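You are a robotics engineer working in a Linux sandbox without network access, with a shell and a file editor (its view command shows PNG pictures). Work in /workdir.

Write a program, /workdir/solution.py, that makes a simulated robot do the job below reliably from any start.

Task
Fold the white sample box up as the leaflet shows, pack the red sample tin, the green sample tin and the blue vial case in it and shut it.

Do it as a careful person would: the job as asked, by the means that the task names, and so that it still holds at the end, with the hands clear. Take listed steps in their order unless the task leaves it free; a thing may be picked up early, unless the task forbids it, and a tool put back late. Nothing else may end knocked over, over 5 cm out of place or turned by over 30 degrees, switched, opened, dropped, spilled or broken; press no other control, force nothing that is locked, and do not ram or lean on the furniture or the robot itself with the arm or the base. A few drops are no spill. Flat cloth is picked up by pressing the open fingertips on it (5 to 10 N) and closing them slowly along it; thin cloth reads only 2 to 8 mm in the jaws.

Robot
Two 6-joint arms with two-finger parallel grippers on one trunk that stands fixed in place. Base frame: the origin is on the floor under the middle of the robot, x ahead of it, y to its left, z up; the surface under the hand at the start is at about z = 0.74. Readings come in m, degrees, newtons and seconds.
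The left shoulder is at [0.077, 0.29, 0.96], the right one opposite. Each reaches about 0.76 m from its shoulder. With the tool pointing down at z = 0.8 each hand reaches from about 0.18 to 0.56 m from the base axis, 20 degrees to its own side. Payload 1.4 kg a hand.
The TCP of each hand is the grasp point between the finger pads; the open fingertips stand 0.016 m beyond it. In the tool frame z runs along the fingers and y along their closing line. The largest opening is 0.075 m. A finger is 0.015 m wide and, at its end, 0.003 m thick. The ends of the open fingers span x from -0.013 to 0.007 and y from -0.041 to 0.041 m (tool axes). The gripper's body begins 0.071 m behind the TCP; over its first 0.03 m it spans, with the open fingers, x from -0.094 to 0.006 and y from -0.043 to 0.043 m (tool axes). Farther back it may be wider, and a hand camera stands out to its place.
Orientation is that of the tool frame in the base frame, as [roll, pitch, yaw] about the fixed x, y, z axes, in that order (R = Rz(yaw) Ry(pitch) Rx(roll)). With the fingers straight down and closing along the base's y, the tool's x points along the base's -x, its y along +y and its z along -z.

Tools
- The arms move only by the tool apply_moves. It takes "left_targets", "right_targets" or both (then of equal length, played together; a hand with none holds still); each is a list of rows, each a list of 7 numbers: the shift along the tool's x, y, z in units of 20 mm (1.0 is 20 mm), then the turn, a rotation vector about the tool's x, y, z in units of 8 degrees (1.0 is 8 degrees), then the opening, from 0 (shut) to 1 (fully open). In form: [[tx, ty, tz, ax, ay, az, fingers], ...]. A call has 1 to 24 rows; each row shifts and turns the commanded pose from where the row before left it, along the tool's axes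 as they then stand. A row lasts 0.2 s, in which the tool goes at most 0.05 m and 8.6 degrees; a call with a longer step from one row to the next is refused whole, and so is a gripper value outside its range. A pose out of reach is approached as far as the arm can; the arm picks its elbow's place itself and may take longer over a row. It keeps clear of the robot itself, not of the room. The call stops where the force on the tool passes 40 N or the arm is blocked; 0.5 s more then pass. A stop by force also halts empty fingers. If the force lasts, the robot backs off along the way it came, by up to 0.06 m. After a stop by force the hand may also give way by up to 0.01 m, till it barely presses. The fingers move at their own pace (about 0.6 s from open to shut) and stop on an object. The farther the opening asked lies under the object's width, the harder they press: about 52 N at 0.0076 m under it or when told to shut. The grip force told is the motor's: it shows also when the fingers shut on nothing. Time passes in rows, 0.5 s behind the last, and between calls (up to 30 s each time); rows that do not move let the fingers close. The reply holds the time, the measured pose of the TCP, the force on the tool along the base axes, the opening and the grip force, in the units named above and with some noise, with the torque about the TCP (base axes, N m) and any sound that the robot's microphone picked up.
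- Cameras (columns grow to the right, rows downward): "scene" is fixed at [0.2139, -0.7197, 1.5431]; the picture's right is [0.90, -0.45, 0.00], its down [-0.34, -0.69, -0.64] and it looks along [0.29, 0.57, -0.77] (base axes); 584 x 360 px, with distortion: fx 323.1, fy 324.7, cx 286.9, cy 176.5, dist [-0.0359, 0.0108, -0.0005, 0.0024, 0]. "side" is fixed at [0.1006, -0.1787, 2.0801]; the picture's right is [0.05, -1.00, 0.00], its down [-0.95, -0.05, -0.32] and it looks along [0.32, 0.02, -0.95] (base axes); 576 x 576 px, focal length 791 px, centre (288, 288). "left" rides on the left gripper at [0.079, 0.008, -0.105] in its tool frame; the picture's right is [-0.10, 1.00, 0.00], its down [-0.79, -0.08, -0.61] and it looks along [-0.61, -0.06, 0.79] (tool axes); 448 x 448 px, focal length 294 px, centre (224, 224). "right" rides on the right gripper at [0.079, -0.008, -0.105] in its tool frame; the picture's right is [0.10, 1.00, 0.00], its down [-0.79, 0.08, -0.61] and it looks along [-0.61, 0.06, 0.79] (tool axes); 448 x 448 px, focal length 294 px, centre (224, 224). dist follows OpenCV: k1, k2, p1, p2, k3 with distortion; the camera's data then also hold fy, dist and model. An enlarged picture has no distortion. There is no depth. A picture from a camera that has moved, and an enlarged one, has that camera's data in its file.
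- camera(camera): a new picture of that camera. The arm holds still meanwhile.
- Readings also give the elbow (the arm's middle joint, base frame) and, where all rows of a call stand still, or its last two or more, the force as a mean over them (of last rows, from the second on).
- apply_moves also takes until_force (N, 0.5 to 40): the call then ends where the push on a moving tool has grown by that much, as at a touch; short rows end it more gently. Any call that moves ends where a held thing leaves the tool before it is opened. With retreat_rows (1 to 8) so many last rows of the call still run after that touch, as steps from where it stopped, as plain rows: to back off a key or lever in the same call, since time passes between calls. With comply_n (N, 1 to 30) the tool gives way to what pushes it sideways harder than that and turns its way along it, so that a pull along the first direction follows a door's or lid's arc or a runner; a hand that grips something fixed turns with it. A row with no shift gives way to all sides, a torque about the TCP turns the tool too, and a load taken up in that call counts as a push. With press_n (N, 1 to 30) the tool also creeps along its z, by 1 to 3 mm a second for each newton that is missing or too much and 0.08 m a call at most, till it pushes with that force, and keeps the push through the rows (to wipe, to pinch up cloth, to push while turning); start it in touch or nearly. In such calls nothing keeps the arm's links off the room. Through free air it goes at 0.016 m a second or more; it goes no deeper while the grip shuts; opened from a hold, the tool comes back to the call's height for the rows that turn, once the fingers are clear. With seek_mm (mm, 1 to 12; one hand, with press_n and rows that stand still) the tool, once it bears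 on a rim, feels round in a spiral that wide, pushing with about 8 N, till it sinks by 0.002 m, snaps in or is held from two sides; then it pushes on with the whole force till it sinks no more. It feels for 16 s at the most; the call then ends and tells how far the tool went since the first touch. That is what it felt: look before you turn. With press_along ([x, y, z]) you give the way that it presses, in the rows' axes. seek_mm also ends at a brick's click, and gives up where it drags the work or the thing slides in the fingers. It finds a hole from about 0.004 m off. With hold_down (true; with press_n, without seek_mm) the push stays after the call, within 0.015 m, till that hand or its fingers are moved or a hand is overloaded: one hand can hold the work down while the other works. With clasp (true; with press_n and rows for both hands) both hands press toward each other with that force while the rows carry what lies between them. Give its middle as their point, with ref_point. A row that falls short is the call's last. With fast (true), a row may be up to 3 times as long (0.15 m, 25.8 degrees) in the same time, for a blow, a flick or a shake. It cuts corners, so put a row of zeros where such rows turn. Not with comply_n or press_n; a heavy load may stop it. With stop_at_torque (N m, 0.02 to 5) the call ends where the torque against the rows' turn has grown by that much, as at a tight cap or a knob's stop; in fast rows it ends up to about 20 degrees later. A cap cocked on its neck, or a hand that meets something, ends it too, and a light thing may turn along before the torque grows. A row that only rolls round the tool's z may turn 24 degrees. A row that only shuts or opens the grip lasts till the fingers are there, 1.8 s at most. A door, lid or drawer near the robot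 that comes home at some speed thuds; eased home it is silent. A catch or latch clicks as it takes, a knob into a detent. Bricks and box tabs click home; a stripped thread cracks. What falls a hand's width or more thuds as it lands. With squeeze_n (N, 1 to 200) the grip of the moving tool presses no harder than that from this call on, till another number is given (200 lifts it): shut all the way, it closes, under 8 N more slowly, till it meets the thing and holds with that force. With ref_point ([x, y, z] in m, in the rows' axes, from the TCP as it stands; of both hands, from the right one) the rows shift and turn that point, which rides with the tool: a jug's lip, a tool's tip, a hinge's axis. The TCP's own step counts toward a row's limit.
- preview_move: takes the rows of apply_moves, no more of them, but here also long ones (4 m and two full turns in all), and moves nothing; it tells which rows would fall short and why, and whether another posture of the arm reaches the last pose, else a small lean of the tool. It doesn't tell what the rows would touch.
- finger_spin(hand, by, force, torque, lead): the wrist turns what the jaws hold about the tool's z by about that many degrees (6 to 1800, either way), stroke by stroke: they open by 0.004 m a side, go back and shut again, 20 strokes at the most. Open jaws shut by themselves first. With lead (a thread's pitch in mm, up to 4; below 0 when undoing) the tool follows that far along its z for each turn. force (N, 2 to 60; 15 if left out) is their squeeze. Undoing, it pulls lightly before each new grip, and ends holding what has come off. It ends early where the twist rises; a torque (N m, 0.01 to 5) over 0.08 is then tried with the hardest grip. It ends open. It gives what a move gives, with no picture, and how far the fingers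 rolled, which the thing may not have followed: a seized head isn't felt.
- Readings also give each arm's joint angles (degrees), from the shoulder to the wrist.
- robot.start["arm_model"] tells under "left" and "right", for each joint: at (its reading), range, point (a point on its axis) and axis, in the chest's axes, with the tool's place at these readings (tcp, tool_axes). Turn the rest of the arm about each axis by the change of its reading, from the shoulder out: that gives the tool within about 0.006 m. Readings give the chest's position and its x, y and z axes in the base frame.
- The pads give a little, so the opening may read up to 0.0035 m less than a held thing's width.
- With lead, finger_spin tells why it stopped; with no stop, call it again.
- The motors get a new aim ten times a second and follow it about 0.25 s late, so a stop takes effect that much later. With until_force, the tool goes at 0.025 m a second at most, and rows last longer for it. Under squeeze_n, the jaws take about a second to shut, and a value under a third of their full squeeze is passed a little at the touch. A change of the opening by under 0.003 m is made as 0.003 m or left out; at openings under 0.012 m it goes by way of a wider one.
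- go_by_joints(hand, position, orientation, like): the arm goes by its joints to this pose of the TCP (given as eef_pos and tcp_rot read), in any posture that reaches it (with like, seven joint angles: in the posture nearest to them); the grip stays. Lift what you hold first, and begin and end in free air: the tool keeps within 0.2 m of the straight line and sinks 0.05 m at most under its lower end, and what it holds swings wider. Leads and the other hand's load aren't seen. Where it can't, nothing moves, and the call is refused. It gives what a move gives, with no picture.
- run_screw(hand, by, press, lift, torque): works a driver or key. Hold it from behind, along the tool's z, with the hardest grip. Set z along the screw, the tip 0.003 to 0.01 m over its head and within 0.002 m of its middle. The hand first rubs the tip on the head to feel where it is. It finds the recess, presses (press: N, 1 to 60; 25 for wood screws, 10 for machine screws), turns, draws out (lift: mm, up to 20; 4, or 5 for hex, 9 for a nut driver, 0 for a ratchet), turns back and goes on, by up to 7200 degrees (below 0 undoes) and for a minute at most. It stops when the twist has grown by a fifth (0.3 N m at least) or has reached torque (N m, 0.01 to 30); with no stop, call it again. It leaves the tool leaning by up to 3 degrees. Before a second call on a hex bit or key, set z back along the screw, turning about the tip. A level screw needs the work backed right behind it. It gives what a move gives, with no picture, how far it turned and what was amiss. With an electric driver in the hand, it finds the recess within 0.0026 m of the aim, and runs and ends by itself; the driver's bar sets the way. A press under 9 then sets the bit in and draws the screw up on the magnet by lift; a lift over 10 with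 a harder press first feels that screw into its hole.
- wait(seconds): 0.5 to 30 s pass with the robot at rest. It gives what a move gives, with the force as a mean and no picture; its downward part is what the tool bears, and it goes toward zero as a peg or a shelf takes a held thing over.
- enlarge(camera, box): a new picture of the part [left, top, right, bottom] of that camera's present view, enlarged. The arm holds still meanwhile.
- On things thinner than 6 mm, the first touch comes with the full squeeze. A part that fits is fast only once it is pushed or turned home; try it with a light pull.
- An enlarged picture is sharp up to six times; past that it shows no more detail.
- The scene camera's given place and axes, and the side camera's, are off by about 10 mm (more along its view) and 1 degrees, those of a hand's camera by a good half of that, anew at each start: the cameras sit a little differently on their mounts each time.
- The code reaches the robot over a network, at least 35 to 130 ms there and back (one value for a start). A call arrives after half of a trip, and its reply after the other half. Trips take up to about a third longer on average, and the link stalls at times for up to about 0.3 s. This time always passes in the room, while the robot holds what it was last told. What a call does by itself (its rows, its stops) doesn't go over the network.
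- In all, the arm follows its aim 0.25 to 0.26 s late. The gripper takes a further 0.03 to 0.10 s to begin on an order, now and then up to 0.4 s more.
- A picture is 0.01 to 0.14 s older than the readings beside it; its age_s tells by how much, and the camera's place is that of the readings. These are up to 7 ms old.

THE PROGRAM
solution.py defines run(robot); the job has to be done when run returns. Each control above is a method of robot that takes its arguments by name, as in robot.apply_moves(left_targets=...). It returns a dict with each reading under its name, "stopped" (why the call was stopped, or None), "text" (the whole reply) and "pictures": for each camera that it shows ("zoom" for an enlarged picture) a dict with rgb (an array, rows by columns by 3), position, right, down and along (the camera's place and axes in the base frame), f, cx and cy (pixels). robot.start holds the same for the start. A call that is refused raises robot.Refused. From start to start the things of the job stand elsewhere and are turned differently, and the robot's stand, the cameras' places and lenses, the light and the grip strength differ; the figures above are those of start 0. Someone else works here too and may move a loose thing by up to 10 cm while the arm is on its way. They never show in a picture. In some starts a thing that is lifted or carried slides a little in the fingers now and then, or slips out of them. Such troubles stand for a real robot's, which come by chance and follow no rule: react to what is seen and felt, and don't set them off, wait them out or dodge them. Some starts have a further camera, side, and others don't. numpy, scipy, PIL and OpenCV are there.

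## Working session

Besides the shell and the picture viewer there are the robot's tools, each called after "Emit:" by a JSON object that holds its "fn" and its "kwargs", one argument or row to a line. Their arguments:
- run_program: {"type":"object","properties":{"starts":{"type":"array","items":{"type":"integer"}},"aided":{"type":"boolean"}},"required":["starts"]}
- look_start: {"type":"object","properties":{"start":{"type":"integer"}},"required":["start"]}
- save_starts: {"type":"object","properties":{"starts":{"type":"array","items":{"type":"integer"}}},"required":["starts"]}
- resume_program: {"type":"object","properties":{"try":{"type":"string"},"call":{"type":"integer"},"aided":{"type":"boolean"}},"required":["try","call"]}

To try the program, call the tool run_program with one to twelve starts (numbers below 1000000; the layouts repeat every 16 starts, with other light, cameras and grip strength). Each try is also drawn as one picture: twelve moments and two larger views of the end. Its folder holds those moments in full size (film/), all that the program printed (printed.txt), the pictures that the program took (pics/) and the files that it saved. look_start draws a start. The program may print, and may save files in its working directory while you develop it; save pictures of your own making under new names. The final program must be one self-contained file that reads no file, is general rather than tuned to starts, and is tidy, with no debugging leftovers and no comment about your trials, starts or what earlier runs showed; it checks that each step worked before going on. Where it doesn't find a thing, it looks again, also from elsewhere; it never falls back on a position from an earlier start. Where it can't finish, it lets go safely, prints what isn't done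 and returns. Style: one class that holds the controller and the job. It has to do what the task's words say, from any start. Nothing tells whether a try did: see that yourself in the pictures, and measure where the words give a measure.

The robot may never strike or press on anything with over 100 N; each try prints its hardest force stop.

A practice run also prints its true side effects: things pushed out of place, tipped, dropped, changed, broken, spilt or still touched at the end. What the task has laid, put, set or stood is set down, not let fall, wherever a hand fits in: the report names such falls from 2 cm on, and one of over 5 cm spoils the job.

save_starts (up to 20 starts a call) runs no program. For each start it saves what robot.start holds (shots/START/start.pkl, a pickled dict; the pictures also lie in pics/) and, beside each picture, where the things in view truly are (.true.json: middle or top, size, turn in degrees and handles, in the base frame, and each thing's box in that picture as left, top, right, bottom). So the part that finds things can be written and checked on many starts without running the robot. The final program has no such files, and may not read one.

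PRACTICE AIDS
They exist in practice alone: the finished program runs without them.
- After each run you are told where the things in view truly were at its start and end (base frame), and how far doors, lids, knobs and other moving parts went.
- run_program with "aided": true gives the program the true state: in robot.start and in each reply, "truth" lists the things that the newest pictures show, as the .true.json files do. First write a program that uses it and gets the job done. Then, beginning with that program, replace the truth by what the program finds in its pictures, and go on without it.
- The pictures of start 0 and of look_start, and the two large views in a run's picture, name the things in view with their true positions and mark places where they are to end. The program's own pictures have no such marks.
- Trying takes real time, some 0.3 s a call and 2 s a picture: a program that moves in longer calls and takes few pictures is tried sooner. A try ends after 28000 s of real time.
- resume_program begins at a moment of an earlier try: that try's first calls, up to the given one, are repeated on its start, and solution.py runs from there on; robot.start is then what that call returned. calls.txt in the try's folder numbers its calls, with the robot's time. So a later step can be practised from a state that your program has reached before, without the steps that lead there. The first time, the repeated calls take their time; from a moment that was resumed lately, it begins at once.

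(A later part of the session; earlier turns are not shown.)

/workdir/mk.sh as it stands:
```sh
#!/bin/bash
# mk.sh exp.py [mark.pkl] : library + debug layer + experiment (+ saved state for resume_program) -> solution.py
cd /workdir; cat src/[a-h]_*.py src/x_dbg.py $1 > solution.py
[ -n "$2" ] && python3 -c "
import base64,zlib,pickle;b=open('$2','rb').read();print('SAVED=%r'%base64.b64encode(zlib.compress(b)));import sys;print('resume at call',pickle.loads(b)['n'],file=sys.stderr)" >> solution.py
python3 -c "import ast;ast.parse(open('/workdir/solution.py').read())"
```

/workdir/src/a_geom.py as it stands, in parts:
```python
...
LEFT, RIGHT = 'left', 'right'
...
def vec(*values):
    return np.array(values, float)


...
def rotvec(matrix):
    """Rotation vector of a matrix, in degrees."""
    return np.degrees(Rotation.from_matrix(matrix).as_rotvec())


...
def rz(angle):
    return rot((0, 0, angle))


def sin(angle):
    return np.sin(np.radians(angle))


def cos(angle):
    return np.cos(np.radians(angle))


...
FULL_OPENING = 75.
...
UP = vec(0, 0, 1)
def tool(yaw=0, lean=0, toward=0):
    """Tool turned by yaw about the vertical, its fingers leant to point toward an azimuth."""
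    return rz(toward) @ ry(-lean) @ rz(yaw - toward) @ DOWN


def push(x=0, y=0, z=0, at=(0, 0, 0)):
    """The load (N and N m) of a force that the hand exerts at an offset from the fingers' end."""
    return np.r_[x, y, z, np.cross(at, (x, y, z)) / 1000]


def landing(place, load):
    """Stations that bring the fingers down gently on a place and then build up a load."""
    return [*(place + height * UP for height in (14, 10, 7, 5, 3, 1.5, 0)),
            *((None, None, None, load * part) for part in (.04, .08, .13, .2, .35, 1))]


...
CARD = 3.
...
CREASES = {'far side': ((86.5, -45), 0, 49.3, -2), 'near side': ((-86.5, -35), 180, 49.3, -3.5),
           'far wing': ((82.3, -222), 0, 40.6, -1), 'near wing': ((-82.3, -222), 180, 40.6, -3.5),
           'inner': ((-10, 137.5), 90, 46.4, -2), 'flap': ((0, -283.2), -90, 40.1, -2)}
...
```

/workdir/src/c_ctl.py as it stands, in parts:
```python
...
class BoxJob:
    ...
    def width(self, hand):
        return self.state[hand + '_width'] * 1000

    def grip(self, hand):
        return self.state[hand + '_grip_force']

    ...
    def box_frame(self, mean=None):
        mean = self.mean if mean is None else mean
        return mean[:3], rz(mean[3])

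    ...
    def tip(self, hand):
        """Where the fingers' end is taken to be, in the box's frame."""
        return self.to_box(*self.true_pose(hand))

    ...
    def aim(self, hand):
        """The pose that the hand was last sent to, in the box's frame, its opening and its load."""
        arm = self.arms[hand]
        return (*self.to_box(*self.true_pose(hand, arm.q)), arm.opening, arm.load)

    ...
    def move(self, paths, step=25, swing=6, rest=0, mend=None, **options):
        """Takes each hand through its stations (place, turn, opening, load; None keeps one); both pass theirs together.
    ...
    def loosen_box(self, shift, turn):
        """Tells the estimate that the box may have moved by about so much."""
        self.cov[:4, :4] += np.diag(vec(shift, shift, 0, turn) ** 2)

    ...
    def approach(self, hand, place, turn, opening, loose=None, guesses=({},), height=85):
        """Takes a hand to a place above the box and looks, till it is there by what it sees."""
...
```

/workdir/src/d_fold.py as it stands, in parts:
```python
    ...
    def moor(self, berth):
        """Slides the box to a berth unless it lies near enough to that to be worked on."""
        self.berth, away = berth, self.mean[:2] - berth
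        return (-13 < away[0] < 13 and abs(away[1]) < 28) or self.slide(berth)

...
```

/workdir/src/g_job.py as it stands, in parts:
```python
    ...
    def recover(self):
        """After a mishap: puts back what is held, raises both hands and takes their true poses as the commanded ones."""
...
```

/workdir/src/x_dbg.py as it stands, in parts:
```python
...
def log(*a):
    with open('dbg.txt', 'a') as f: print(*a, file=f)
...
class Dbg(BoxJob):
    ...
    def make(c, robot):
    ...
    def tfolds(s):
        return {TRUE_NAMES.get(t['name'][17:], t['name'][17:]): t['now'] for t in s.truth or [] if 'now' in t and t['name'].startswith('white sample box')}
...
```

```bash
cd /workdir && grep -n "CREASES =" -A8 src/a_geom.py; grep -n "bite far wing" -A1 runs/079_start108/dbg.txt | cut -c1-170 | head -40; for s in 101 102 103 104 105 106 107 109 110 111 112; do grep -h -A1 "bite f" runs/079_start$s/dbg.txt | grep -v "^--" | cut -c1-135 | sed "s/^/$s /"; done | head -120
```

```text
181:CREASES = {'far side': ((86.5, -45), 0, 49.3, -2), 'near side': ((-86.5, -35), 180, 49.3, -3.5),
182-           'far wing': ((82.3, -222), 0, 40.6, -1), 'near wing': ((-82.3, -222), 180, 40.6, -3.5),
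183-           'inner': ((-10, 137.5), 90, 46.4, -2), 'flap': ((0, -283.2), -90, 40.1, -2)}
184-
185-
186-def panel_frames(folds):
187-    """For each panel the turn and shift that take its flat coordinates to the box's."""
188-    frames = {'base': (np.eye(3), np.zeros(3))}
189-    for name in NAMES[1:]:
100:134 bite far wing 54 0 -1.0 r [  94.9 -219.8   -2. ] e [-10.2   2.   -4.9] r [0.9 2.1 0.2] F [ 5.8  0.9 20.8] w 37.4 g 13 fbe=-40 ns=21 nw=22 | d [-3.7 -1.2 0.9 -0.6]
101-136 roll r [  87.2 -221.3   12.1] e [-8.5  0.7 -5.3] r [-0.4  1.2 -0.3] F [-3.2  0.2 14.4] w 26.7 g 0 fbe=-40 ns=21 nw=22 | d [-3.7 -1.2 0.9 -0.6] t0
--
104:145 bite far wing 54 0 0.0 r [  95.6 -220.5   -0.6] e [-9.1  1.3 -3.7] r [ 0.8  1.9 -0.9] F [ 2.4  0.9 19.6] w 27.8 g 5 fbe=-40 ns=21 nw=22 | d [-2. -2.4 0.9 -0.1] t0
105-148 look r ok 155 - 3 dp [-0.   0.2  0.4] dr [0.1 0.1 0. ] fw=-1(47, 0)
--
107:154 bite far wing 54 0 -2.3 r [  95.2 -220.1   -2.5] e [-9.5  1.8 -5. ] r [ 0.8  2.2 -0.4] F [ 5.8  0.6 21. ] w 35.7 g 9 fbe=-40 ns=21 nw=22 | d [-3.7 -1.4 0.8 -0.1] 
108-156 roll r [  89.6 -221.6   12.7] e [-6.1  0.4 -4.7] r [-0.3  1.  -0.1] F [ 0.8  0.2 11.8] w 28.4 g 0 fbe=-40 ns=21 nw=22 | d [-3.7 -1.4 0.8 -0.1] t0
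--
112:165 bite far wing 54 0 -1.0 r [  94.1 -220.2   -1.9] e [-10.5   1.7  -4.8] r [ 0.8  2.4 -0.5] F [ 4.1  0.2 20.8] w 36.4 g 13 fbe=-40 ns=21 nw=22 | d [-4.5 -1.2 0.8 -0
113-167 roll r [  87.  -221.4   12.6] e [-8.7  0.6 -4.8] r [-0.2  1.2 -0. ] F [-2.5  0.7 13.8] w 27.2 g 0 fbe=-40 ns=21 nw=22 | d [-4.5 -1.2 0.8 -0.3] t0
--
116:176 bite far wing 54 0 0.0 r [  94.2 -220.8   -1.2] e [-10.1   1.   -4.3] r [ 0.5  2.1 -1. ] F [ 2.9 -0.5 18.9] w 27.4 g 4 fbe=-40 ns=21 nw=22 | d [-1.8 -1.2 0.8 0.2]
117-179 look r ok 153 - 5 dp [-0.3  0.   0.3] dr [ 0.1  0.1 -0. ] fw=-0(47, 0)
--
119:185 bite far wing 54 0 -2.3 r [  94.9 -221.5   -2.5] e [-9.5  0.4 -4.9] r [ 0.5  2.2 -0.2] F [ 3.6  0.4 21. ] w 36.3 g 12 fbe=-40 ns=21 nw=22 | d [-2.8 -0.5 0.7 -0.9]
120-187 roll r [  87.4 -222.3   12.6] e [-8.4 -0.3 -4.8] r [-0.4  1.1  0. ] F [-1.6 -0.1 12.3] w 27.9 g 0 fbe=-40 ns=21 nw=22 | d [-2.8 -0.5 0.7 -0.9] t0
--
124:196 bite far wing 54 0 0.0 r [  93.4 -222.3   -1.1] e [-10.8  -0.4  -4.2] r [ 0.2  2.2 -1. ] F [ 0.7  0.  20.5] w 27.3 g 2 fbe=-40 ns=21 nw=22 | d [-2.1 -2.1 0.7 0.8]
125-199 look r ok 157 - 3 dp [-1.5 -0.6  0.1] dr [ 0.1  0.1 -0.2] fw=-0(47, 0)
--
127:205 bite far wing 54 0 -2.3 r [  95.4 -218.9   -2.5] e [-8.9  3.  -4.9] r [0.6 2.  0.5] F [ 6.7 -0.2 21.6] w 35.6 g 8 fbe=-40 ns=21 nw=22 | d [-3.3 -1.6 0.7 -0.4] t0
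128-207 roll r [  89.2 -221.    11.3] e [-6.6  1.  -6.1] r [-0.2  1.3  0.3] F [ 0.4  0.  12.2] w 26.3 g 0 fbe=-40 ns=21 nw=22 | d [-3.3 -1.6 0.7 -0.4] t0
--
131:216 bite far wing 54 0 -1.0 r [  94.6 -221.1   -1.7] e [-9.6  0.8 -4.5] r [ 0.5  2.  -0.5] F [ 6.8  1.4 21.2] w 36.3 g 13 fbe=-40 ns=21 nw=22 | d [-3.8 -1.1 0.7 -0.7]
132-218 roll r [  87.5 -221.4   12.2] e [-8.3  0.6 -5.2] r [-0.5  1.3  0.3] F [-0.5  0.6 13.3] w 27.9 g 0 fbe=-40 ns=21 nw=22 | d [-3.8 -1.1 0.7 -0.7] t0
--
136:227 bite far wing 54 0 0.0 r [  92.8 -222.1   -1. ] e [-11.2  -0.2  -4.2] r [ 0.2  2.1 -0.8] F [ 1.4 -1.  20.2] w 28.5 g 4 fbe=-40 ns=21 nw=22 | d [-1.5 -2.  0.6 -0.1
137-230 look r ok 146 - 2 dp [-1.  -0.5  0.1] dr [ 0.   0.  -0.2] fw=-0(47, 0)
--
139:236 bite far wing 54 0 -2.3 r [  95.2 -220.1   -2.4] e [-9.   1.8 -4.8] r [0.3 2.1 0.4] F [ 6.1 -1.2 22.1] w 36.6 g 13 fbe=-40 ns=21 nw=22 | d [-2.7 -1.3 0.6 -0.3] t0
140-238 roll r [  86.5 -221.5   11. ] e [-9.3  0.5 -6.4] r [-0.3  1.7  0.3] F [-0.1  0.6 10.7] w 25.9 g 0 fbe=-40 ns=21 nw=22 | d [-2.7 -1.3 0.6 -0.3] t0
--
143:247 bite far wing 54 0 -1.0 r [  98.8 -221.2   -1.2] e [-5.3  0.8 -4. ] r [ 0.3  1.2 -0.5] F [ 1.7  0.3 20.7] w 28.2 g 5 fbe=-40 ns=21 nw=22 | d [-2.5 -1.3 0.6 0.4] t
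144-250 look r ok 158 - 3 dp [ 1.2 -0.1 -0. ] dr [0.1 0.1 0.2] fw=-0(47, 0)
--
147:256 bite far wing 54 0 -2.3 r [  94.2 -221.4   -2.4] e [-9.9  0.5 -4.8] r [ 0.5  2.2 -0.6] F [ 3.4  2.2 22.3] w 36.5 g 14 fbe=-40 ns=21 nw=22 | d [-2.8 -1.2 0.6 -0.4]
148-258 roll r [  87.9 -221.9   11.5] e [-7.9  0.1 -5.9] r [-0.3  1.5  0.4] F [-2.2  1.1 14.1] w 27.0 g 0 fbe=-40 ns=21 nw=22 | d [-2.8 -1.2 0.6 -0.4] t0
--
151:267 bite far wing 54 0 -1.0 r [  98.4 -222.8   -1.3] e [-5.7 -0.9 -4.1] r [ 0.1  1.2 -0.6] F [ 1.8  1.8 20.2] w 28.4 g 4 fbe=-40 ns=21 nw=22 | d [-1.9 -1.8 0.6 0.2] t
101 96 bite far side 54 0 -2.0 r [104.4 -44.7  -4.4] e [-8.9 -0.1 -6.7] r [ 0.3  1.8 -0.1] F [ 6.6  1.5 20.9] w 46.0 g 6  | d [-4.3 -1.5 -0
101 98 roll r [ 94.5 -43.1  14.9] e [-8.   1.9 -6. ] r [-0.3  1.4  0.7] F [-0.7 -0.4 13.5] w 34.5 g 0  | d [-9.3 -1.5 -0.5 1.7] t0
101 107 bite far side 54 0 -1.0 r [104.5 -43.4  -4.1] e [-8.9  1.1 -6.6] r [0.4 2.2 0.3] F [ 5.5  2.4 20.7] w 46.0 g 15  | d [-2.9 0.8 -0.4
101 109 roll r [ 95.6 -43.2  19.7] e [-6.9  1.8 -1.2] r [0.4 0.5 0.1] F [-2.7  0.1 16.3] w 45.0 g 8 fs=56 | d [-2.9 -0.2 -0.4 1.7] t0
101 170 bite far wing 54 0 -1.0 r [  96.7 -221.9   -1.9] e [-8.1 -0.1 -4.5] r [ 0.8  2.2 -0.4] F [ 1.5  0.6 19.1] w 35.5 g 12 fbe=-39 ffe=-
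101 172 roll r [  86.7 -224.1   11. ] e [-9.1 -2.1 -6.4] r [-0.5  1.6  0.3] F [-3.   0.6 13.5] w 28.3 g 0 fbe=-39 ffe=-39 ns=21 nw=23 | d [
101 181 bite far wing 54 0 0.0 r [  98.3 -221.9   -1.7] e [-6.6 -0.1 -4.5] r [ 0.8  1.5 -0.8] F [ 2.4  0.7 18.8] w 28.3 g 3 fbe=-39 ffe=-39
101 184 look r ok 136 - 3 dp [-0.8  0.4  0.7] dr [ 0.1 -0.  -0. ] fw=1(47, 0)
101 190 bite far wing 54 0 -2.3 r [  96.  -221.5   -3. ] e [-8.9  0.4 -5.2] r [0.9 2.3 0.3] F [ 0.8  0.6 21.2] w 36.5 g 15 fbe=-39 ffe=-39 
101 192 roll r [  86.1 -222.9   11.3] e [-9.6 -0.9 -6.1] r [-0.6  2.   0.2] F [-2.4 -0.3 12.8] w 29.5 g 0 fbe=-39 ffe=-39 fw=16 ns=21 nw=23
101 201 bite flap 54 0 -2.0 r [  -0.8 -300.7   -0.9] e [-0.4  4.5 -3.3] r [1.8 0.5 0.3] F [ 0.5 -2.7 21.1] w 35.0 g 9 fbe=-39 fw=16 ns=21 n
101 203 roll r [   0.9 -289.8   15.8] e [ 0.9  6.7 -1.4] r [ 2.1  0.1 -0. ] F [-2.4 -0.6 25.5] w 34.8 g 8 fbe=-39 fw=16 flap=55 ns=21 nw=23
102 51 bite far side 54 0 -2.0 r [106.  -41.7  -4.1] e [-7.5  3.1 -6.7] r [ 0.8  1.8 -0.3] F [ 1.5  0.9 20. ] w 45.6 g 12  | d [ 2.3 3.7 -0
102 53 roll r [ 94.1 -42.9  19.5] e [-8.4  2.1 -1.5] r [0.3 0.6 0. ] F [-6.4  2.2 18.6] w 44.5 g 6 fs=56 | d [ 3.3 2.7 -0.5 0.9] t0
102 155 bite far wing 54 0 -1.0 r [  94.7 -219.3   -4.2] e [-10.1   2.6  -7. ] r [0.8 2.  0.2] F [ 6.5  1.1 19.8] w 36.0 g 12 fbe=-43 ns=21
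102 157 roll r [  85.3 -221.8   11.4] e [-10.5   0.2  -6. ] r [-0.5  1.8 -0.3] F [-5.3  1.3 16.5] w 26.9 g 0 fbe=-43 ns=21 nw=25 | d [ 5.  
102 166 bite far wing 54 0 0.0 r [  95.4 -219.5   -3.6] e [-9.2  2.3 -6.7] r [ 0.5  2.2 -0.4] F [ 4.2 -0.1 19. ] w 35.7 g 15 fbe=-43 ffe=-4
102 168 roll r [  85.4 -221.3   11.3] e [-10.3   0.7  -6.1] r [-0.2  1.6 -0. ] F [-2.8  0.6 14.3] w 26.9 g 0 fbe=-43 ns=21 nw=25 | d [ 5.5 
102 177 bite far wing 54 0 -2.3 r [  96.3 -220.2   -4.9] e [-8.5  1.7 -7.4] r [ 0.7  2.  -0.4] F [ 3.6  1.3 20.3] w 36.0 g 15 fbe=-43 ns=21
102 179 roll r [  86.3 -222.5   15.7] e [-9.5 -0.5 -1.7] r [-0.1  0.7 -0.8] F [-6.4  1.7 17.7] w 36.0 g 14 fbe=-43 fw=57 ns=21 nw=25 | d [ 
102 188 bite flap 54 0 -2.0 r [  -1.6 -299.7   -3.2] e [-1.4  5.4 -5.6] r [1.1 0.7 0.3] F [ 0.2 -3.2 20.2] w 35.7 g 11 fbe=-43 fw=28 ns=21 
102 190 roll r [  -0.3 -289.2   13.7] e [-0.3  7.4 -3.5] r [ 2.8  0.  -0.7] F [-2.2 -1.1 24.8] w 35.4 g 11 fbe=-43 fw=28 flap=54 ns=21 nw=2
103 83 bite far side 54 0 -2.0 r [106.5 -44.2  -5.6] e [-6.7  0.5 -8.1] r [ 0.2  1.8 -0.1] F [ 3.7  1.9 21.7] w 44.3 g 9 fbe=1 nbe=-40 | d 
103 85 roll r [ 95.5 -44.8  18.2] e [-7.   0.2 -2.7] r [-0.1  0.3 -0.7] F [-5.6  0.3 18.5] w 44.3 g 9 fbe=1 fs=56 nbe=-40 | d [ 4.4 10. -2.
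103 94 bite far wing 54 0 -1.0 r [  96.1 -224.6   -4. ] e [-8.4 -2.8 -6.7] r [ 0.5  2.5 -0.3] F [ 3.1 -0.7 18.9] w 36.4 g 11 fbe=1 fs=24 nb
103 96 roll r [  85.9 -227.1   10.8] e [-9.8 -5.1 -6.6] r [-0.6  1.8 -0.9] F [-5.   1.4 15.7] w 26.3 g 0 fbe=1 fs=24 fw=4 nbe=-39 nw=23 | d
103 105 bite far wing 54 0 0.0 r [  96.8 -220.1   -4.2] e [-7.5  1.7 -7.1] r [0.4 2.4 0.1] F [ 5.  -0.3 18.4] w 37.8 g 14 fbe=1 fs=24 fw=5 
103 107 roll r [  87.5 -221.9   14.6] e [-8.3  0.1 -2.8] r [-0.5  0.8 -0. ] F [-7.8  2.3 20.1] w 37.1 g 11 fbe=1 fs=24 fw=60 nbe=-39 nw=23 
103 116 bite flap 54 0 -2.0 r [  -0.6 -301.9   -3.5] e [-0.5  3.3 -5.9] r [1.1 0.4 0.1] F [ 2.2 -3.9 21.8] w 37.1 g 12 fbe=1 fs=24 fw=28 nb
103 118 roll r [   1.  -291.5   13.9] e [ 1.   5.  -3.3] r [ 1.8  0.3 -0.4] F [-3.7 -1.5 24.1] w 36.7 g 11 fbe=1 fs=24 fw=28 flap=55 nbe=-3
104 103 bite far side 54 0 -2.0 r [104.4 -44.4  -3.2] e [-8.8  0.2 -5.7] r [ 0.1  1.6 -0.2] F [ 3.8  2.  21.8] w 44.6 g 10 nbe=-40 | d [-4.
104 105 roll r [ 94.4 -43.7  16.2] e [-8.1  1.3 -4.8] r [-0.8  1.2  0.2] F [-3.6  0.6 17.5] w 37.4 g 0 fs=16 nbe=-40 | d [-4.2 5.2 -1.5 0.6
104 114 bite far side 54 0 -1.0 r [104.4 -42.9  -1.7] e [-8.8  1.8 -4.5] r [-0.2  2.1 -0.1] F [ 1.2 -0.5 20.5] w 45.1 g 13 fs=18 nbe=-40 | 
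104 116 roll r [ 94.2 -45.7  18.9] e [-8.3 -0.7 -2.1] r [-1.   0.7 -0.6] F [-5.  -0.4 18.9] w 42.6 g 9 fs=76 nbe=-40 | d [-3.4 3.6 -1.5 0.6
104 125 bite far wing 54 0 -1.0 r [  94.5 -219.4   -2.4] e [-10.1   2.3  -5.2] r [0.3 2.1 0.4] F [ 4.3 -1.  20.3] w 36.7 g 10 fs=39 nbe=-40
104 127 roll r [  85.7 -221.7   12.5] e [-10.1   0.3  -4.9] r [-0.4  1.2 -0.4] F [-2.3  1.4 12.2] w 26.7 g 0 fs=39 nbe=-40 nw=23 | d [-2.5 
104 136 bite far wing 54 0 0.0 r [  96.4 -219.3   -1.9] e [-8.   2.4 -4.9] r [ 0.3  1.6 -0.8] F [ 1.7 -0.9 18.6] w 27.6 g 3 fs=39 nbe=-40 n
104 139 look r ok 158 - 17 dp [0.5 0.5 0.3] dr [ 0.1 -0.   0. ] fw=1(47, 0)
104 145 bite far wing 54 0 -2.3 r [  95.3 -218.4   -3.4] e [-9.3  3.5 -5.7] r [ 0.4  1.7 -0.2] F [ 4.8 -0.2 20.4] w 36.9 g 13 fs=39 nbe=-39
104 147 roll r [  86.3 -220.2   12.1] e [-9.5  1.8 -5.3] r [ 0.1  1.4 -0.2] F [-1.8  0.  13.8] w 26.8 g 0 fs=39 nbe=-39 nw=23 | d [-3.7 5.4
104 156 bite far wing 54 0 -1.0 r [  94.2 -220.8   -2.6] e [-10.2   1.   -5.3] r [ 0.4  1.9 -0.6] F [ 7.   0.2 20.2] w 36.7 g 14 fs=39 nbe=
104 158 roll r [  85.1 -221.9   11.4] e [-10.6   0.6  -6. ] r [ 0.2  1.1 -0.5] F [-2.9  0.9 14.6] w 26.0 g 0 fs=39 nbe=-39 nw=23 | d [-3.6 
104 177 bite far wing 54 0 0.0 r [  98.1 -220.9   -1.5] e [-6.2  0.9 -4.5] r [ 0.4  1.4 -0.5] F [ 1.2  2.3 19.8] w 27.6 g 4 fs=39 nbe=-39 n
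104 180 look r ok 146 - 0 dp [ 0.1 -0.1  0.2] dr [ 0. -0.  0.] fw=1(47, 0)
104 186 bite far wing 54 0 -2.3 r [  95.8 -220.7   -3.2] e [-8.6  1.2 -5.6] r [ 0.5  2.2 -0.4] F [ 7.5  1.1 20.7] w 36.5 g 13 fs=39 nbe=-39
104 188 roll r [  86.2 -222.5   12.3] e [-9.5 -0.5 -5.1] r [-0.6  1.4 -0.3] F [-1.9  0.9 14.5] w 27.8 g 0 fs=39 fw=5 nbe=-39 nw=23 | d [-3.
104 197 bite far wing 54 0 -1.0 r [  94.8 -221.7   -2.9] e [-9.6  0.2 -5.6] r [0.5 2.1 0. ] F [ 7.3  0.8 20.1] w 38.0 g 11 fs=39 fw=10 nbe=
104 199 roll r [  86.9 -223.4   15.8] e [-8.9 -1.4 -1.6] r [-0.4  0.5 -0.6] F [-5.1  0.9 18.5] w 36.7 g 11 fs=39 fw=66 nbe=-39 nw=23 | d [-
104 208 bite flap 54 0 -2.0 r [   0.3 -301.8   -1.2] e [ 0.4  3.3 -3.6] r [1.1 0.2 0.3] F [-2.2 -2.3 21.6] w 36.3 g 13 fs=39 fw=34 nbe=-39 
104 210 roll r [   1.1 -290.2   13.9] e [ 1.1  6.3 -3.3] r [ 2.3  0.  -0.4] F [-2.4  0.1 24.7] w 36.1 g 12 fs=39 fw=34 flap=55 nbe=-39 nw=2
105 68 bite far side 54 0 -2.0 r [105.7 -44.3  -3.4] e [-8.   0.1 -6.1] r [-0.   2.1  0.1] F [ 5.4  2.3 22.3] w 45.6 g 11 top=1 | d [-3.5 -
105 70 roll r [ 97.2 -44.3  19.5] e [-5.3  0.7 -1.4] r [ 0.4  0.5 -0.3] F [-2.7  0.5 17.3] w 44.9 g 9 fs=57 top=1 | d [-3.5 -1. -0.8 0.5] t
105 139 bite far wing 54 0 -1.0 r [  95.6 -220.1   -2.3] e [-9.2  1.7 -5.2] r [0.8 2.2 0.1] F [ 2.4  0.3 20.6] w 37.1 g 11 fbe=-40 ffe=-40 
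105 141 roll r [  84.6 -222.    11. ] e [-11.1   0.   -6.4] r [-0.4  1.5 -0.3] F [-4.1 -0.1 16.2] w 26.9 g 0 fbe=-40 ffe=-40 ns=21 nw=23 | 
105 150 bite far wing 54 0 0.0 r [  97.6 -221.1   -2. ] e [-6.7  0.7 -5. ] r [ 0.6  1.4 -0.7] F [ 2.3  1.7 19.9] w 28.9 g 5 fbe=-40 ffe=-40
105 153 look r ok 172 - 2 dp [1.  0.3 0.6] dr [ 0.  -0.   0.1] fw=0(47, 0)
105 159 bite far wing 54 0 -2.3 r [  95.9 -221.1   -2.7] e [-8.4  0.8 -5.2] r [ 0.6  1.9 -0.9] F [ 2.3  0.6 21. ] w 37.1 g 14 fbe=-40 ffe=-
105 161 roll r [  85.1 -222.9   11.2] e [-10.7  -0.9  -6.2] r [-0.6  1.4 -0.4] F [-3.6  2.1 13.6] w 25.8 g 0 fbe=-40 ffe=-40 fw=18 ns=21 nw
105 170 bite flap 54 0 -2.0 r [  -0.8 -300.3   -1.5] e [-0.7  5.  -3.9] r [1.3 0.3 0. ] F [ 2.9 -3.8 22.8] w 36.4 g 13 fbe=-40 fw=18 ns=21 
105 172 roll r [  -0.1 -289.6   14.9] e [-0.1  6.9 -2.3] r [ 2.  -0.  -0.4] F [-3.  -0.8 25. ] w 36.4 g 12 fbe=-40 fw=18 flap=55 ns=21 nw=2
106 48 bite far side 54 0 -2.0 r [105.6 -45.9  -0.7] e [-7.8 -1.3 -3.2] r [-0.3  1.9  0.1] F [ 1.6  0.9 23. ] w 46.2 g 6  | d [-23.9 -9.2 -
106 50 roll r [ 98.  -45.7  21.3] e [-4.6 -0.7  0.4] r [-1.1 -0.2 -0.3] F [-2.4  0.4 16.6] w 44.6 g 7 fs=57 | d [-23.9 -9.2 -0.5 -3.1] t0
106 103 bite far wing 54 0 -1.0 r [  95.1 -223.4   -0.5] e [-9.5 -1.5 -3.1] r [ 0.4  2.3 -0.1] F [ 2.7  2.5 21.9] w 35.8 g 12 fbe=-41 fs=92
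106 105 roll r [  85.2 -225.     8.7] e [-10.5  -3.   -8.7] r [-0.6  1.9 -0.1] F [-1.7  0.1 11.8] w 26.2 g 0 fbe=-41 ffe=-41 fs=92 ns=19 nw
106 114 bite far wing 54 0 0.0 r [  97.1 -221.7    0.7] e [-7.4  0.1 -2.3] r [ 0.1  1.4 -0.4] F [ 0.5 -0.3 22.1] w 28.4 g 4 fbe=-41 fs=92 n
106 117 look r ok 152 - 1 dp [-0.4  0.3  0.2] dr [0.1 0.1 0.1] fw=-0(47, 0)
106 123 bite far wing 54 0 -2.3 r [  94.4 -222.9   -0.5] e [-9.9 -0.9 -2.8] r [ 0.5  2.2 -1. ] F [ 3.1  0.8 22.3] w 35.8 g 15 fbe=-41 fs=92
106 125 roll r [  84.3 -224.6    9.3] e [-11.5  -2.6  -8.1] r [-0.7  1.9 -0.3] F [-0.7  1.1 12.2] w 27.4 g 0 fbe=-41 ffe=-41 fs=92 fw=5 ns=
106 134 bite far wing 54 0 -1.0 r [  94.4 -222.2   -0.6] e [-9.8 -0.3 -3.3] r [-0.1  2.3 -0.2] F [ 2.9 -0.5 21.9] w 37.8 g 12 fbe=-41 fs=92
106 136 roll r [  86.2 -224.9   13.7] e [-9.5 -2.9 -3.7] r [-0.7  0.6 -0.6] F [-4.2  0.9 17.5] w 37.2 g 8 fbe=-41 ffe=-41 fs=92 fw=60 flap=
106 145 bite flap 54 0 -2.0 r [  -0.8 -301.6    0.3] e [-0.6  3.6 -2.1] r [1.3 0.4 0.2] F [-2.2 -4.7 24.4] w 36.0 g 12 fbe=-41 fs=92 fw=29 
106 147 roll r [  -0.8 -290.9   17.3] e [-0.8  5.6  0.1] r [ 1.   0.1 -0. ] F [-1.  -0.  27.9] w 35.8 g 11 fbe=-41 fs=92 fw=29 flap=56 ns=1
107 105 bite far side 54 0 -2.0 r [105.4 -41.   -3.9] e [-7.7  3.8 -6.3] r [ 0.7  2.  -0.1] F [-0.2 -0.3 20.2] w 45.4 g 12 nbe=-38 | d [ 8.
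107 107 roll r [ 94.  -42.   20.6] e [-8.6  3.  -0.3] r [ 0.3  0.2 -0.1] F [-6.5  0.7 19.2] w 44.5 g 6 fs=56 nbe=-38 | d [ 9.7 1.4 -2.  1.2
107 118 bite far wing 54 0 -1.0 r [  94.3 -221.    -4.4] e [-10.4   0.8  -7.1] r [0.2 2.1 0.5] F [ 5.6 -1.  19.3] w 37.8 g 12 fs=24 nbe=-38
107 120 roll r [  84.9 -222.3   12.7] e [-10.9  -0.3  -4.7] r [-0.7  1.5 -0.1] F [-5.   0.6 16.1] w 27.7 g 0 fs=24 fw=6 nbe=-38 nw=26 | d [
107 129 bite far wing 54 0 0.0 r [  93.9 -220.3   -3.7] e [-10.3   1.5  -6.5] r [ 0.5  2.2 -0. ] F [ 5.9  0.8 17.7] w 36.4 g 15 fs=24 fw=3 
107 131 roll r [  88.2 -222.1   16.4] e [-7.6 -0.1 -1. ] r [-0.6  1.  -0.5] F [-7.5  1.6 19.9] w 36.1 g 14 fs=24 fw=57 nbe=-38 nw=25 | d [ 
107 140 bite flap 54 0 -2.0 r [  -0.3 -299.    -2.9] e [-0.3  6.3 -5.3] r [1.3 0.6 0.5] F [ 0.6 -2.9 21. ] w 35.8 g 12 fs=24 fw=25 nbe=-38 
107 142 roll r [   0.3 -288.2   13.7] e [ 0.3  8.3 -3.5] r [ 2.7  0.3 -0.6] F [-2.6 -1.5 22.6] w 35.8 g 11 fs=24 fw=25 flap=55 nbe=-38 nw=2
109 72 bite far side 54 0 -2.0 r [103.5 -43.8  -3.6] e [-10.    0.5  -5.9] r [-0.1  2.3  0. ] F [ 4.   1.8 23.9] w 45.8 g 13  | d [-7.4 -0.
109 74 roll r [ 93.6 -42.3  16.8] e [-8.9  2.7 -4.1] r [0.7 1.1 0.5] F [-2.7  0.1 21.4] w 45.1 g 9 fs=57 | d [-7.4 -0.5 -1.1 0.9] t0
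109 133 bite far wing 54 0 -1.0 r [  93.9 -219.3   -3.6] e [-11.    2.5  -6.4] r [0.9 2.5 0.2] F [ 5.   1.2 20.7] w 36.5 g 14 fbe=-43 ffe=-
109 135 roll r [  84.8 -219.8    8.7] e [-10.9   2.2  -8.7] r [-0.2  2.4  0.2] F [-1.4  0.5 13.1] w 25.9 g 0 fbe=-43 ffe=-43 ns=21 nw=22 | 
109 144 bite far wing 54 0 0.0 r [  94.  -219.5   -2.5] e [-10.9   2.3  -5.6] r [ 0.7  2.1 -0.9] F [ 1.2  0.5 19.1] w 26.9 g 2 fbe=-43 ffe=
109 147 look r ok 141 - 3 dp [-0.7  0.1  0.3] dr [ 0.  -0.  -0.1] fw=-0(47, 0)
109 153 bite far wing 54 0 -2.3 r [  94.7 -218.7   -3.9] e [-10.3   3.2  -6.3] r [0.7 2.4 0.3] F [ 5.8  1.4 21.7] w 37.4 g 14 fbe=-43 ffe=-
109 155 roll r [  84.9 -219.2    8.8] e [-10.9   2.8  -8.6] r [-0.2  2.   0.4] F [ 0.8  0.2 10.7] w 26.6 g 0 fbe=-43 ffe=-43 fw=4 ns=21 nw=
109 164 bite far wing 54 0 -1.0 r [  94.  -219.3   -3.4] e [-10.8   2.6  -6.1] r [ 0.7  2.1 -0.6] F [ 5.3  0.4 20.4] w 37.8 g 14 fbe=-43 ff
109 166 roll r [  87.  -220.1   12.8] e [-8.7  1.9 -4.6] r [ 0.6  0.9 -0.2] F [-2.5  1.2 14.5] w 37.1 g 7 fbe=-43 ffe=-43 fw=60 ns=21 nw=22
109 175 bite flap 54 0 -2.0 r [  -1.9 -299.6   -0.9] e [-1.6  5.7 -3.3] r [0.8 0.5 0. ] F [-2.  -3.  22.2] w 36.2 g 13 fbe=-43 fw=29 ns=21 
109 177 roll r [  -0.5 -286.8    9.4] e [-0.5  9.7 -7.8] r [2.6 0.2 0.1] F [-1.2 -1.8 22.3] w 24.6 g 0 fbe=-43 fw=29 ns=21 nw=22 | d [-1.1 
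109 196 bite flap 54 0 -2.0 r [  -1.9 -298.2   -1.2] e [-1.6  6.9 -3.7] r [ 2.   0.5 -0. ] F [-2.8 -3.1 21.1] w 36.2 g 13 fbe=-43 fw=29 nw=
109 198 roll r [  -0.6 -287.8   14.5] e [-0.6  8.8 -2.7] r [ 2.5  0.4 -0.4] F [-3.2 -1.  24.2] w 36.2 g 12 fbe=-43 fw=29 flap=55 ns=21 nw=2
110 28 bite far side 54 0 -2.0 r [105.9 -44.9  -1.4] e [-7.7 -0.6 -3.9] r [-0.5  1.5  0.1] F [ 2.4  0.  24.7] w 45.5 g 10  | d [-10.4 -4.9 
110 30 roll r [ 95.8 -44.6  21.2] e [-6.7  0.4  0.3] r [-0.9 -0.1  0.5] F [-3.   0.1 22.4] w 44.6 g 7 fs=57 | d [-10.4 -4.9 -0.5 -1.2] t0
110 98 bite far wing 54 0 -1.0 r [  94.3 -219.4   -1.6] e [-10.3   2.5  -4.5] r [ 0.3  2.2 -0.3] F [ 3.8 -0.8 22.5] w 37.0 g 14 fbe=-42 ffe
110 100 roll r [  85.6 -221.9   13.3] e [-10.2   0.1  -4.1] r [-0.6  1.4 -0.2] F [-4.9  2.1 16.2] w 26.4 g 0 fbe=-42 ffe=-42 fs=88 ns=21 nw
110 109 bite far wing 54 0 0.0 r [  97.6 -220.    -1.1] e [-6.9  1.8 -4.1] r [ 0.1  1.4 -0.6] F [ 3.8 -0.7 19.5] w 29.4 g 6 fbe=-42 ffe=-42
110 112 look r ok 141 - 0 dp [2.1 0.5 0.4] dr [0.1 0.  0.4] fw=-1(47, 0)
110 118 bite far wing 54 0 -2.3 r [  94.8 -221.1   -1.8] e [-9.6  0.8 -4.3] r [ 0.5  1.7 -0.5] F [ 7.9  1.  22.5] w 37.3 g 12 fbe=-42 ffe=-
110 120 roll r [  87.7 -222.8   13.4] e [-8.1 -0.8 -4. ] r [-0.7  0.8 -0.2] F [-4.7 -0.8 14.6] w 26.7 g 0 fbe=-42 ffe=-42 fs=88 fw=3 ns=21 
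110 129 bite far wing 54 0 -1.0 r [  96.2 -220.3   -1.5] e [-8.1  1.6 -4.3] r [0.1 2.1 0.1] F [ 2.6 -1.4 20.8] w 38.0 g 10 fbe=-42 ffe=-42 
110 131 roll r [  88.9 -223.2   17.9] e [-6.8 -1.2  0.5] r [-0.4  0.2 -0.1] F [-5.7  1.9 18.1] w 37.3 g 7 fbe=-42 ffe=-42 fs=88 fw=58 ns=21
110 140 bite flap 54 0 -2.0 r [  -0.8 -300.6   -0.1] e [-0.6  4.5 -2.5] r [1.1 0.5 0.4] F [ 0.6 -3.8 22.9] w 36.6 g 14 fbe=-42 fs=88 fw=28 
110 142 roll r [  -0.5 -288.6   12.4] e [-0.5  7.9 -4.8] r [1.9 0.7 0.2] F [-0.1  0.2 21.7] w 27.4 g 0 fbe=-42 fs=88 fw=28 flap=22 ns=21 nw
111 25 bite far side 54 0 -2.0 r [105.9 -42.6  -4. ] e [-7.8  1.9 -6.7] r [0.3 1.7 0. ] F [ 6.5  2.1 21.8] w 45.4 g 9  | d [ 2.3 0.6 -0.4 1
111 27 roll r [ 94.8 -42.2  18.9] e [-7.7  2.8 -2. ] r [0.6 0.4 0.3] F [-5.   0.7 17.8] w 43.2 g 11 fs=57 | d [ 2.3 0.6 -0.4 1.1] t0
111 86 bite far wing 54 0 -1.0 r [  95.3 -220.9   -4.5] e [-9.5  1.  -7.5] r [ 0.3  2.2 -0.2] F [ 6.  -0.3 18.7] w 37.0 g 11 fbe=-40 ffe=-4
111 88 roll r [  84.9 -223.2   10.6] e [-10.9  -1.2  -6.8] r [-0.2  1.6 -0.1] F [-1.5  0.6 13.1] w 27.0 g 0 fbe=-40 ffe=-40 fs=88 fw=2 ns=2
111 97 bite far wing 54 0 0.0 r [  94.9 -220.3   -3.5] e [-9.7  1.6 -6.6] r [ 0.5  2.2 -0.3] F [ 4.  -0.7 18.9] w 37.4 g 14 fbe=-40 ffe=-40
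111 99 roll r [  85.8 -223.    14.5] e [-10.   -1.   -2.9] r [-0.   1.1 -0.7] F [-4.9  1.3 17.8] w 36.6 g 10 fbe=-40 ffe=-40 fs=88 fw=57 ns
111 108 bite flap 54 0 -2.0 r [  -2.  -301.2   -2.8] e [-1.8  4.1 -5.2] r [1.3 0.6 0.2] F [ 0.4 -3.9 21.6] w 36.2 g 13 fbe=-40 fs=88 fw=28 
111 110 roll r [  -0.5 -290.9   14.2] e [-0.5  5.6 -3. ] r [ 2.3 -0.1 -0.4] F [-2.8 -1.8 23.9] w 36.0 g 12 fbe=-40 fs=88 fw=28 flap=55 ns=2
112 62 bite far side 54 0 -2.0 r [105.  -42.9  -3.9] e [-8.4  1.6 -6.4] r [0.  2.  0.3] F [ 3.9  0.9 22.3] w 46.4 g 10  | d [-3.9 -0.5 -0.4
112 64 roll r [ 95.4 -43.2  19.7] e [-7.2  1.8 -1.2] r [0.1 0.4 0.1] F [-2.7  0.5 17.4] w 45.2 g 10 fs=57 | d [-3.9 -0.5 -0.4 0.7] t0
112 129 bite far wing 54 0 -1.0 r [  94.9 -218.3   -3.5] e [-9.6  3.5 -6.2] r [0.9 2.  0.4] F [ 6.5  0.2 20.6] w 36.0 g 13 fbe=-39 ffe=-38 
112 131 roll r [  87.4 -219.8   11.4] e [-8.3  2.2 -6. ] r [0.  1.1 0.1] F [-4.1  0.7 15.5] w 26.0 g 0 fbe=-39 ffe=-38 ns=19 nw=23 | d [-1.
112 150 bite far wing 54 0 -1.0 r [  96.1 -219.1   -2.6] e [-8.5  2.7 -5.5] r [ 0.4  2.3 -0.4] F [-0.4 -0.9 20.2] w 36.8 g 14 fbe=-39 ffe=-
112 152 roll r [  87.  -220.8   11.8] e [-8.7  1.2 -5.6] r [ 0.4  1.2 -0.4] F [-2.2  0.7 14. ] w 27.2 g 0 fbe=-38 ffe=-38 ns=19 nw=23 | d [
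```

```bash
cd /workdir && cat > exp/w2.py <<'EOF'
def trial(s, name='far wing', tilt=-2, force=21, inward=4, squeeze=10, share=.7, close_force=15, close_share=.2, inset=-3, top=6, shift=0, pause=1):
    hand = RIGHT
    spot, outward, length, slant = CREASES[name]
    out, hinge, span = rz(outward)[:, 0], vec(*spot, CARD), length - 5

    def station(inset, lean, width, opening=None, force=force, share=1., inward=0):
        along = out * cos(lean) + UP * sin(lean)
        return (hinge - inset * out + along * width / 2, tool((outward + 90) % 180, lean, outward),
                opening or width, push(*(-force * UP - inward * along), at=-along * width / 2 * share))
    line = []
    def say(tag):
        p, R = s.tip(hand); a = s.aim(hand); F = (vec(*s.state[hand+'_wrist_force'])@s.box_frame()[1])
        line.append(f"{tag} e{(p-a[0])[0]:.0f},{(p-a[0])[2]:.0f} l{-rotvec(R @ tool(90).T)[1]:.1f} F{F[0]:.0f},{F[2]:.0f} w{s.width(hand):.1f} g{s.grip(hand):.0f} f{s.tfolds().get(name):.1f}")
    down = station(10, tilt, length + 15, force=close_force, share=close_share)
    s.approach(hand, down[0] + 55 * UP, down[1], FULL_OPENING, {name: 3}, height=55)
    s.move({hand: [(down[0] + 25 * UP, *down[1:3]), *landing(down[0], down[3])]}, step=15); say('land')
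    s.move({hand: [station(min(10, width - length + 2), tilt, width, force=close_force, share=close_share) for width in np.linspace(length + 15, span, 6)[1:]]}, rest=pause); say('close')
    s.move({hand: [station(inset, tilt, span, span + 4, share=share)]}, rest=1)
    s.move({hand: [station(inset + shift, tilt, span, span - 8, share=share, inward=inward)]}, rest=4, squeeze_n=squeeze); say('bite')
    a = np.linspace(tilt, top, 5)
    for k in (1, 3):
        s.move({hand: [station(inset + shift, x, span, span - 8, inward=inward) for x in a[k:k+2]]}); say('roll')
    log('T', f'tilt {tilt} N {force} in {inward} sq {squeeze} sh {share} shift {shift}:', ' | '.join(line))
    s.move({hand: [station(inset, top, span + 6, span + 11, 12)]}, rest=1, squeeze_n=200)
    free = station(inset, top, span + 6, span + 11, 0)
    s.move({hand: [free, free[0] + 16 * UP, (down[0] + 60 * UP, down[1], FULL_OPENING)]}, step=30, swing=8, rest=1)
    s.loosen_box(4, 1)


def run(robot):
    s = Dbg.make(robot)
    for k in (dict(tilt=-1), dict(tilt=-2.3), dict(tilt=-3.5), dict(tilt=-2.3, inward=0), dict(tilt=-3.5, inward=0), dict(tilt=-2.3, force=26), dict(tilt=-2.3, squeeze=7),
              dict(tilt=-2.3, shift=6), dict(tilt=-3.5, shift=6, inward=0), dict(tilt=-4.5, inward=0)):
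        s.moor(s.berth)
        try: trial(s, **k)
        except Mishap as m: log('MISHAP', m); s.recover()
EOF
./mk.sh exp/w2.py runs/079_start108/mark_13.pkl
```

```text
resume at call 128
```

Emit:
{"fn": "resume_program", "kwargs": {
  "try": "079_start108",
  "call": 128,
  "aided": true
}}

```text
start 108: the program ran to its end; ended at 436 s after 107 calls; force stops 0; side effects: none; picture: runs/081_start108/film.png
truly, at the start (base frame, m): white sample box middle [0.407, -0.133, 0.741], turned 153.0 degrees; red sample tin middle [0.34, 0.133, 0.75], turned -117.0 degrees; white sample box inside top [0.407, -0.134, 0.743], turned 153.0 degrees; green sample tin middle [0.512, 0.163, 0.75], turned -84.0 degrees; blue vial case middle [0.514, 0.268, 0.75], turned -65.0 degrees; white sample box right side middle [0.308, -0.083, 0.741], turned to 0.0 degrees (shut 90.0, open 0.0); white sample box right back ear middle [0.261, -0.178, 0.741], turned to 0.0 degrees (shut 90.0, open 0.0); white sample box back wall middle [0.36, -0.228, 0.741], turned to -0.0 degrees (shut 90.0, open 0.0); white sample box right front ear middle [0.356, 0.013, 0.741], turned to -0.0 degrees (shut 90.0, open 0.0); white sample box front wall middle [0.455, -0.038, 0.741], turned to -0.0 degrees (shut 90.0, open 0.0); white sample box right lid wing middle [0.223, -0.276, 0.741], turned to 0.0 degrees (shut 90.0, open 0.0); white sample box wall top middle [0.467, -0.013, 0.741], turned to -0.0 degrees (shut 90.0, open 0.0); white sample box inner wall middle [0.48, 0.012, 0.741], turned to 0.0 degrees (shut 90.0, open 0.0); white sample box lid middle [0.315, -0.318, 0.741], turned to 0.0 degrees (shut 90.0, open 0.0); white sample box left side middle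 [0.507, -0.183, 0.741], turned to 0.0 degrees (shut 90.0, open 0.0); white sample box left back ear middle [0.46, -0.277, 0.741], turned to 0.0 degrees (shut 90.0, open 0.0)
truly, at the end (base frame, m): white sample box middle [0.397, -0.098, 0.742], turned 176.0 degrees; red sample tin middle [0.276, 0.248, 0.75], turned -123.0 degrees; white sample box inside top [0.397, -0.1, 0.743], turned 176.0 degrees; green sample tin middle [0.348, 0.247, 0.75], turned -105.0 degrees; blue vial case middle [0.514, 0.268, 0.75], turned -65.0 degrees; white sample box left lid wing middle [0.481, -0.316, 0.742], turned to 0.1 degrees (shut 90.0, open 0.0); white sample box lid middle [0.381, -0.305, 0.741], turned to 0.0 degrees (shut 90.0, open 0.0); white sample box left back ear middle [0.493, -0.205, 0.766], turned to -40.2 degrees (shut 90.0, open 0.0); white sample box lid flap middle [0.373, -0.401, 0.742], turned to 0.7 degrees (shut 90.0, open 0.0); white sample box back wall middle [0.389, -0.204, 0.742], turned to -0.1 degrees (shut 90.0, open 0.0); white sample box right lid wing middle [0.281, -0.3, 0.749], turned to 22.5 degrees (shut 90.0, open 0.0); white sample box left side middle [0.483, -0.105, 0.766], turned to 89.2 degrees (shut 90.0, open 0.0); white sample box right back ear middle [0.28, -0.195, 0.75], turned to 0.1 degrees (shut 90.0, open 0.0); box leaflet middle [0.717, -0.125, 0.873], turned -98.0 degrees; white sample box right side middle [0.288, -0.09, 0.75], turned to 20.7 degrees (shut 90.0, open 0.0); white sample box inner wall middle [0.409, 0.063, 0.742], turned to -0.1 degrees (shut 90.0, open 0.0)
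truly, parts that move: white sample box right side turns from 90 (shut) to 0 (open) degrees: 0 at the start, 0 to 20.8 on the way, 20.7 at the end; white sample box right back ear turns from 90 (shut) to 0 (open) degrees: 0 at the start, 0 to 0.3 on the way, 0.1 at the end; white sample box back wall turns from 90 (shut) to 0 (open) degrees: -0 at the start, -0.3 to 0.1 on the way, -0.1 at the end; white sample box right front ear turns from 90 (shut) to 0 (open) degrees: -0 at the start, -0 to 0.3 on the way, 0.2 at the end; white sample box front wall turns from 90 (shut) to 0 (open) degrees: -0 at the start, -0 to 0.2 on the way, 0.2 at the end; white sample box right lid wing turns from 90 (shut) to 0 (open) degrees: 0 at the start, 0 to 22.5 on the way, 22.5 at the end; white sample box wall top turns from 90 (shut) to 0 (open) degrees: -0 at the start, -0 to -0 on the way, -0 at the end; white sample box inner wall turns from 90 (shut) to 0 (open) degrees: 0 at the start, -0.1 to 0 on the way, -0.1 at the end
```

```bash
cd /workdir && grep -v "look r ok" runs/081_start108/dbg.txt | cut -c1-330
```

```text
T tilt -1 N 21 in 4 sq 10 sh 0.7 shift 0: land e-2,-3 l-1.3 F2,18 w55.9 g0 f0.3 | close e-4,-3 l-2.0 F-2,15 w37.6 g9 f0.2 | bite e-10,-5 l-2.8 F5,22 w37.5 g14 f0.4 | roll e-11,-4 l0.9 F4,14 w27.7 g0 f0.1 | roll e-11,-4 l4.1 F4,13 w27.7 g0 f0.1
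T tilt -2.3 N 21 in 4 sq 10 sh 0.7 shift 0: land e-2,-3 l-2.6 F2,20 w55.6 g0 f0.1 | close e-4,-3 l-3.2 F-3,16 w36.8 g6 f0.4 | bite e-9,-5 l-4.0 F2,22 w36.6 g13 f0.1 | roll e-7,-3 l0.6 F4,15 w36.5 g13 f4.6 | roll e-6,-3 l4.8 F6,15 w36.5 g13 f8.8
T tilt -3.5 N 21 in 4 sq 10 sh 0.7 shift 0: land e-1,-2 l-3.7 F-2,18 w55.5 g0 f0.1 | close e-1,-3 l-4.2 F-4,16 w36.7 g6 f0.0 | bite e-8,-5 l-4.8 F7,22 w36.5 g11 f0.3 | roll e-5,-4 l0.4 F7,15 w36.5 g10 f5.5 | roll e-5,-3 l5.3 F5,15 w36.5 g11 f10.3
T tilt -2.3 N 21 in 0 sq 10 sh 0.7 shift 0: land e-2,-2 l-2.5 F-2,18 w55.4 g0 f0.1 | close e-3,-3 l-3.5 F-3,16 w36.8 g5 f0.4 | bite e-5,-4 l-3.7 F1,24 w36.6 g13 f0.2 | roll e-4,-3 l1.3 F2,19 w36.6 g14 f5.1 | roll e-4,-4 l5.1 F3,20 w36.6 g13 f8.9
T tilt -3.5 N 21 in 0 sq 10 sh 0.7 shift 0: land e-0,-2 l-3.4 F2,18 w55.5 g0 f0.1 | close e-2,-3 l-4.3 F-3,16 w37.1 g6 f0.2 | bite e-3,-4 l-4.5 F2,24 w37.0 g13 f0.2 | roll e-3,-3 l1.1 F2,18 w36.9 g13 f5.6 | roll e-3,-3 l5.7 F3,18 w36.9 g13 f10.3
T tilt -2.3 N 26 in 4 sq 10 sh 0.7 shift 0: land e-1,-2 l-2.7 F-1,18 w55.8 g0 f0.1 | close e-3,-3 l-3.2 F-2,15 w37.5 g7 f1.3 | bite e-8,-4 l-3.6 F6,21 w37.4 g10 f0.4 | roll e-6,-4 l0.9 F4,16 w37.4 g11 f4.9 | roll e-6,-4 l4.8 F5,16 w37.4 g10 f8.6
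T tilt -2.3 N 21 in 4 sq 7 sh 0.7 shift 0: land e-0,-2 l-2.3 F-2,19 w55.9 g0 f0.1 | close e-3,-3 l-3.3 F-2,16 w37.5 g8 f0.5 | bite e-10,-5 l-4.1 F7,23 w37.5 g6 f0.3 | roll e-7,-4 l0.4 F6,16 w37.5 g6 f4.8 | roll e-7,-3 l4.7 F6,14 w37.6 g6 f8.8
T tilt -2.3 N 21 in 4 sq 10 sh 0.7 shift 6: land e-1,-2 l-2.5 F4,19 w55.5 g0 f0.2 | close e-3,-3 l-3.4 F-4,16 w36.9 g8 f0.0 | bite e-3,-3 l-2.5 F5,17 w36.6 g13 f2.2 | roll e-3,-4 l1.6 F5,17 w36.6 g14 f6.2 | roll e-2,-3 l5.6 F6,13 w36.6 g13 f10.0
212 slid r [ 19.5 -35.5   1.2] e [-5.  -1.1 -1.8] r [-0.   1.2  0.6] F [-9.6  1.5 14.3] w 74.8 g 1 fbe=-40 ffe=-40 ns=21 | d [ 7.2 -9.5 -0.1 -0.6] t0
T tilt -3.5 N 21 in 0 sq 10 sh 0.7 shift 6: land e-0,-2 l-3.5 F-1,18 w55.5 g0 f0.1 | close e-1,-3 l-3.8 F-2,15 w35.8 g3 f0.6 | bite e5,-2 l-2.6 F4,18 w35.6 g8 f1.8 | roll e5,-2 l2.3 F3,18 w35.6 g9 f6.5 | roll e4,-2 l6.8 F4,17 w35.6 g8 f10.5
T tilt -4.5 N 21 in 0 sq 10 sh 0.7 shift 0: land e-0,-1 l-4.3 F-0,19 w55.2 g0 f0.1 | close e-1,-3 l-4.7 F-4,16 w36.3 g4 f0.0 | bite e-1,-3 l-5.0 F0,24 w35.0 g8 f0.1 | roll e-0,-3 l0.8 F3,18 w34.9 g8 f4.9 | roll e-3,-3 l5.8 F2,18 w29.8 g0 f0.1
```

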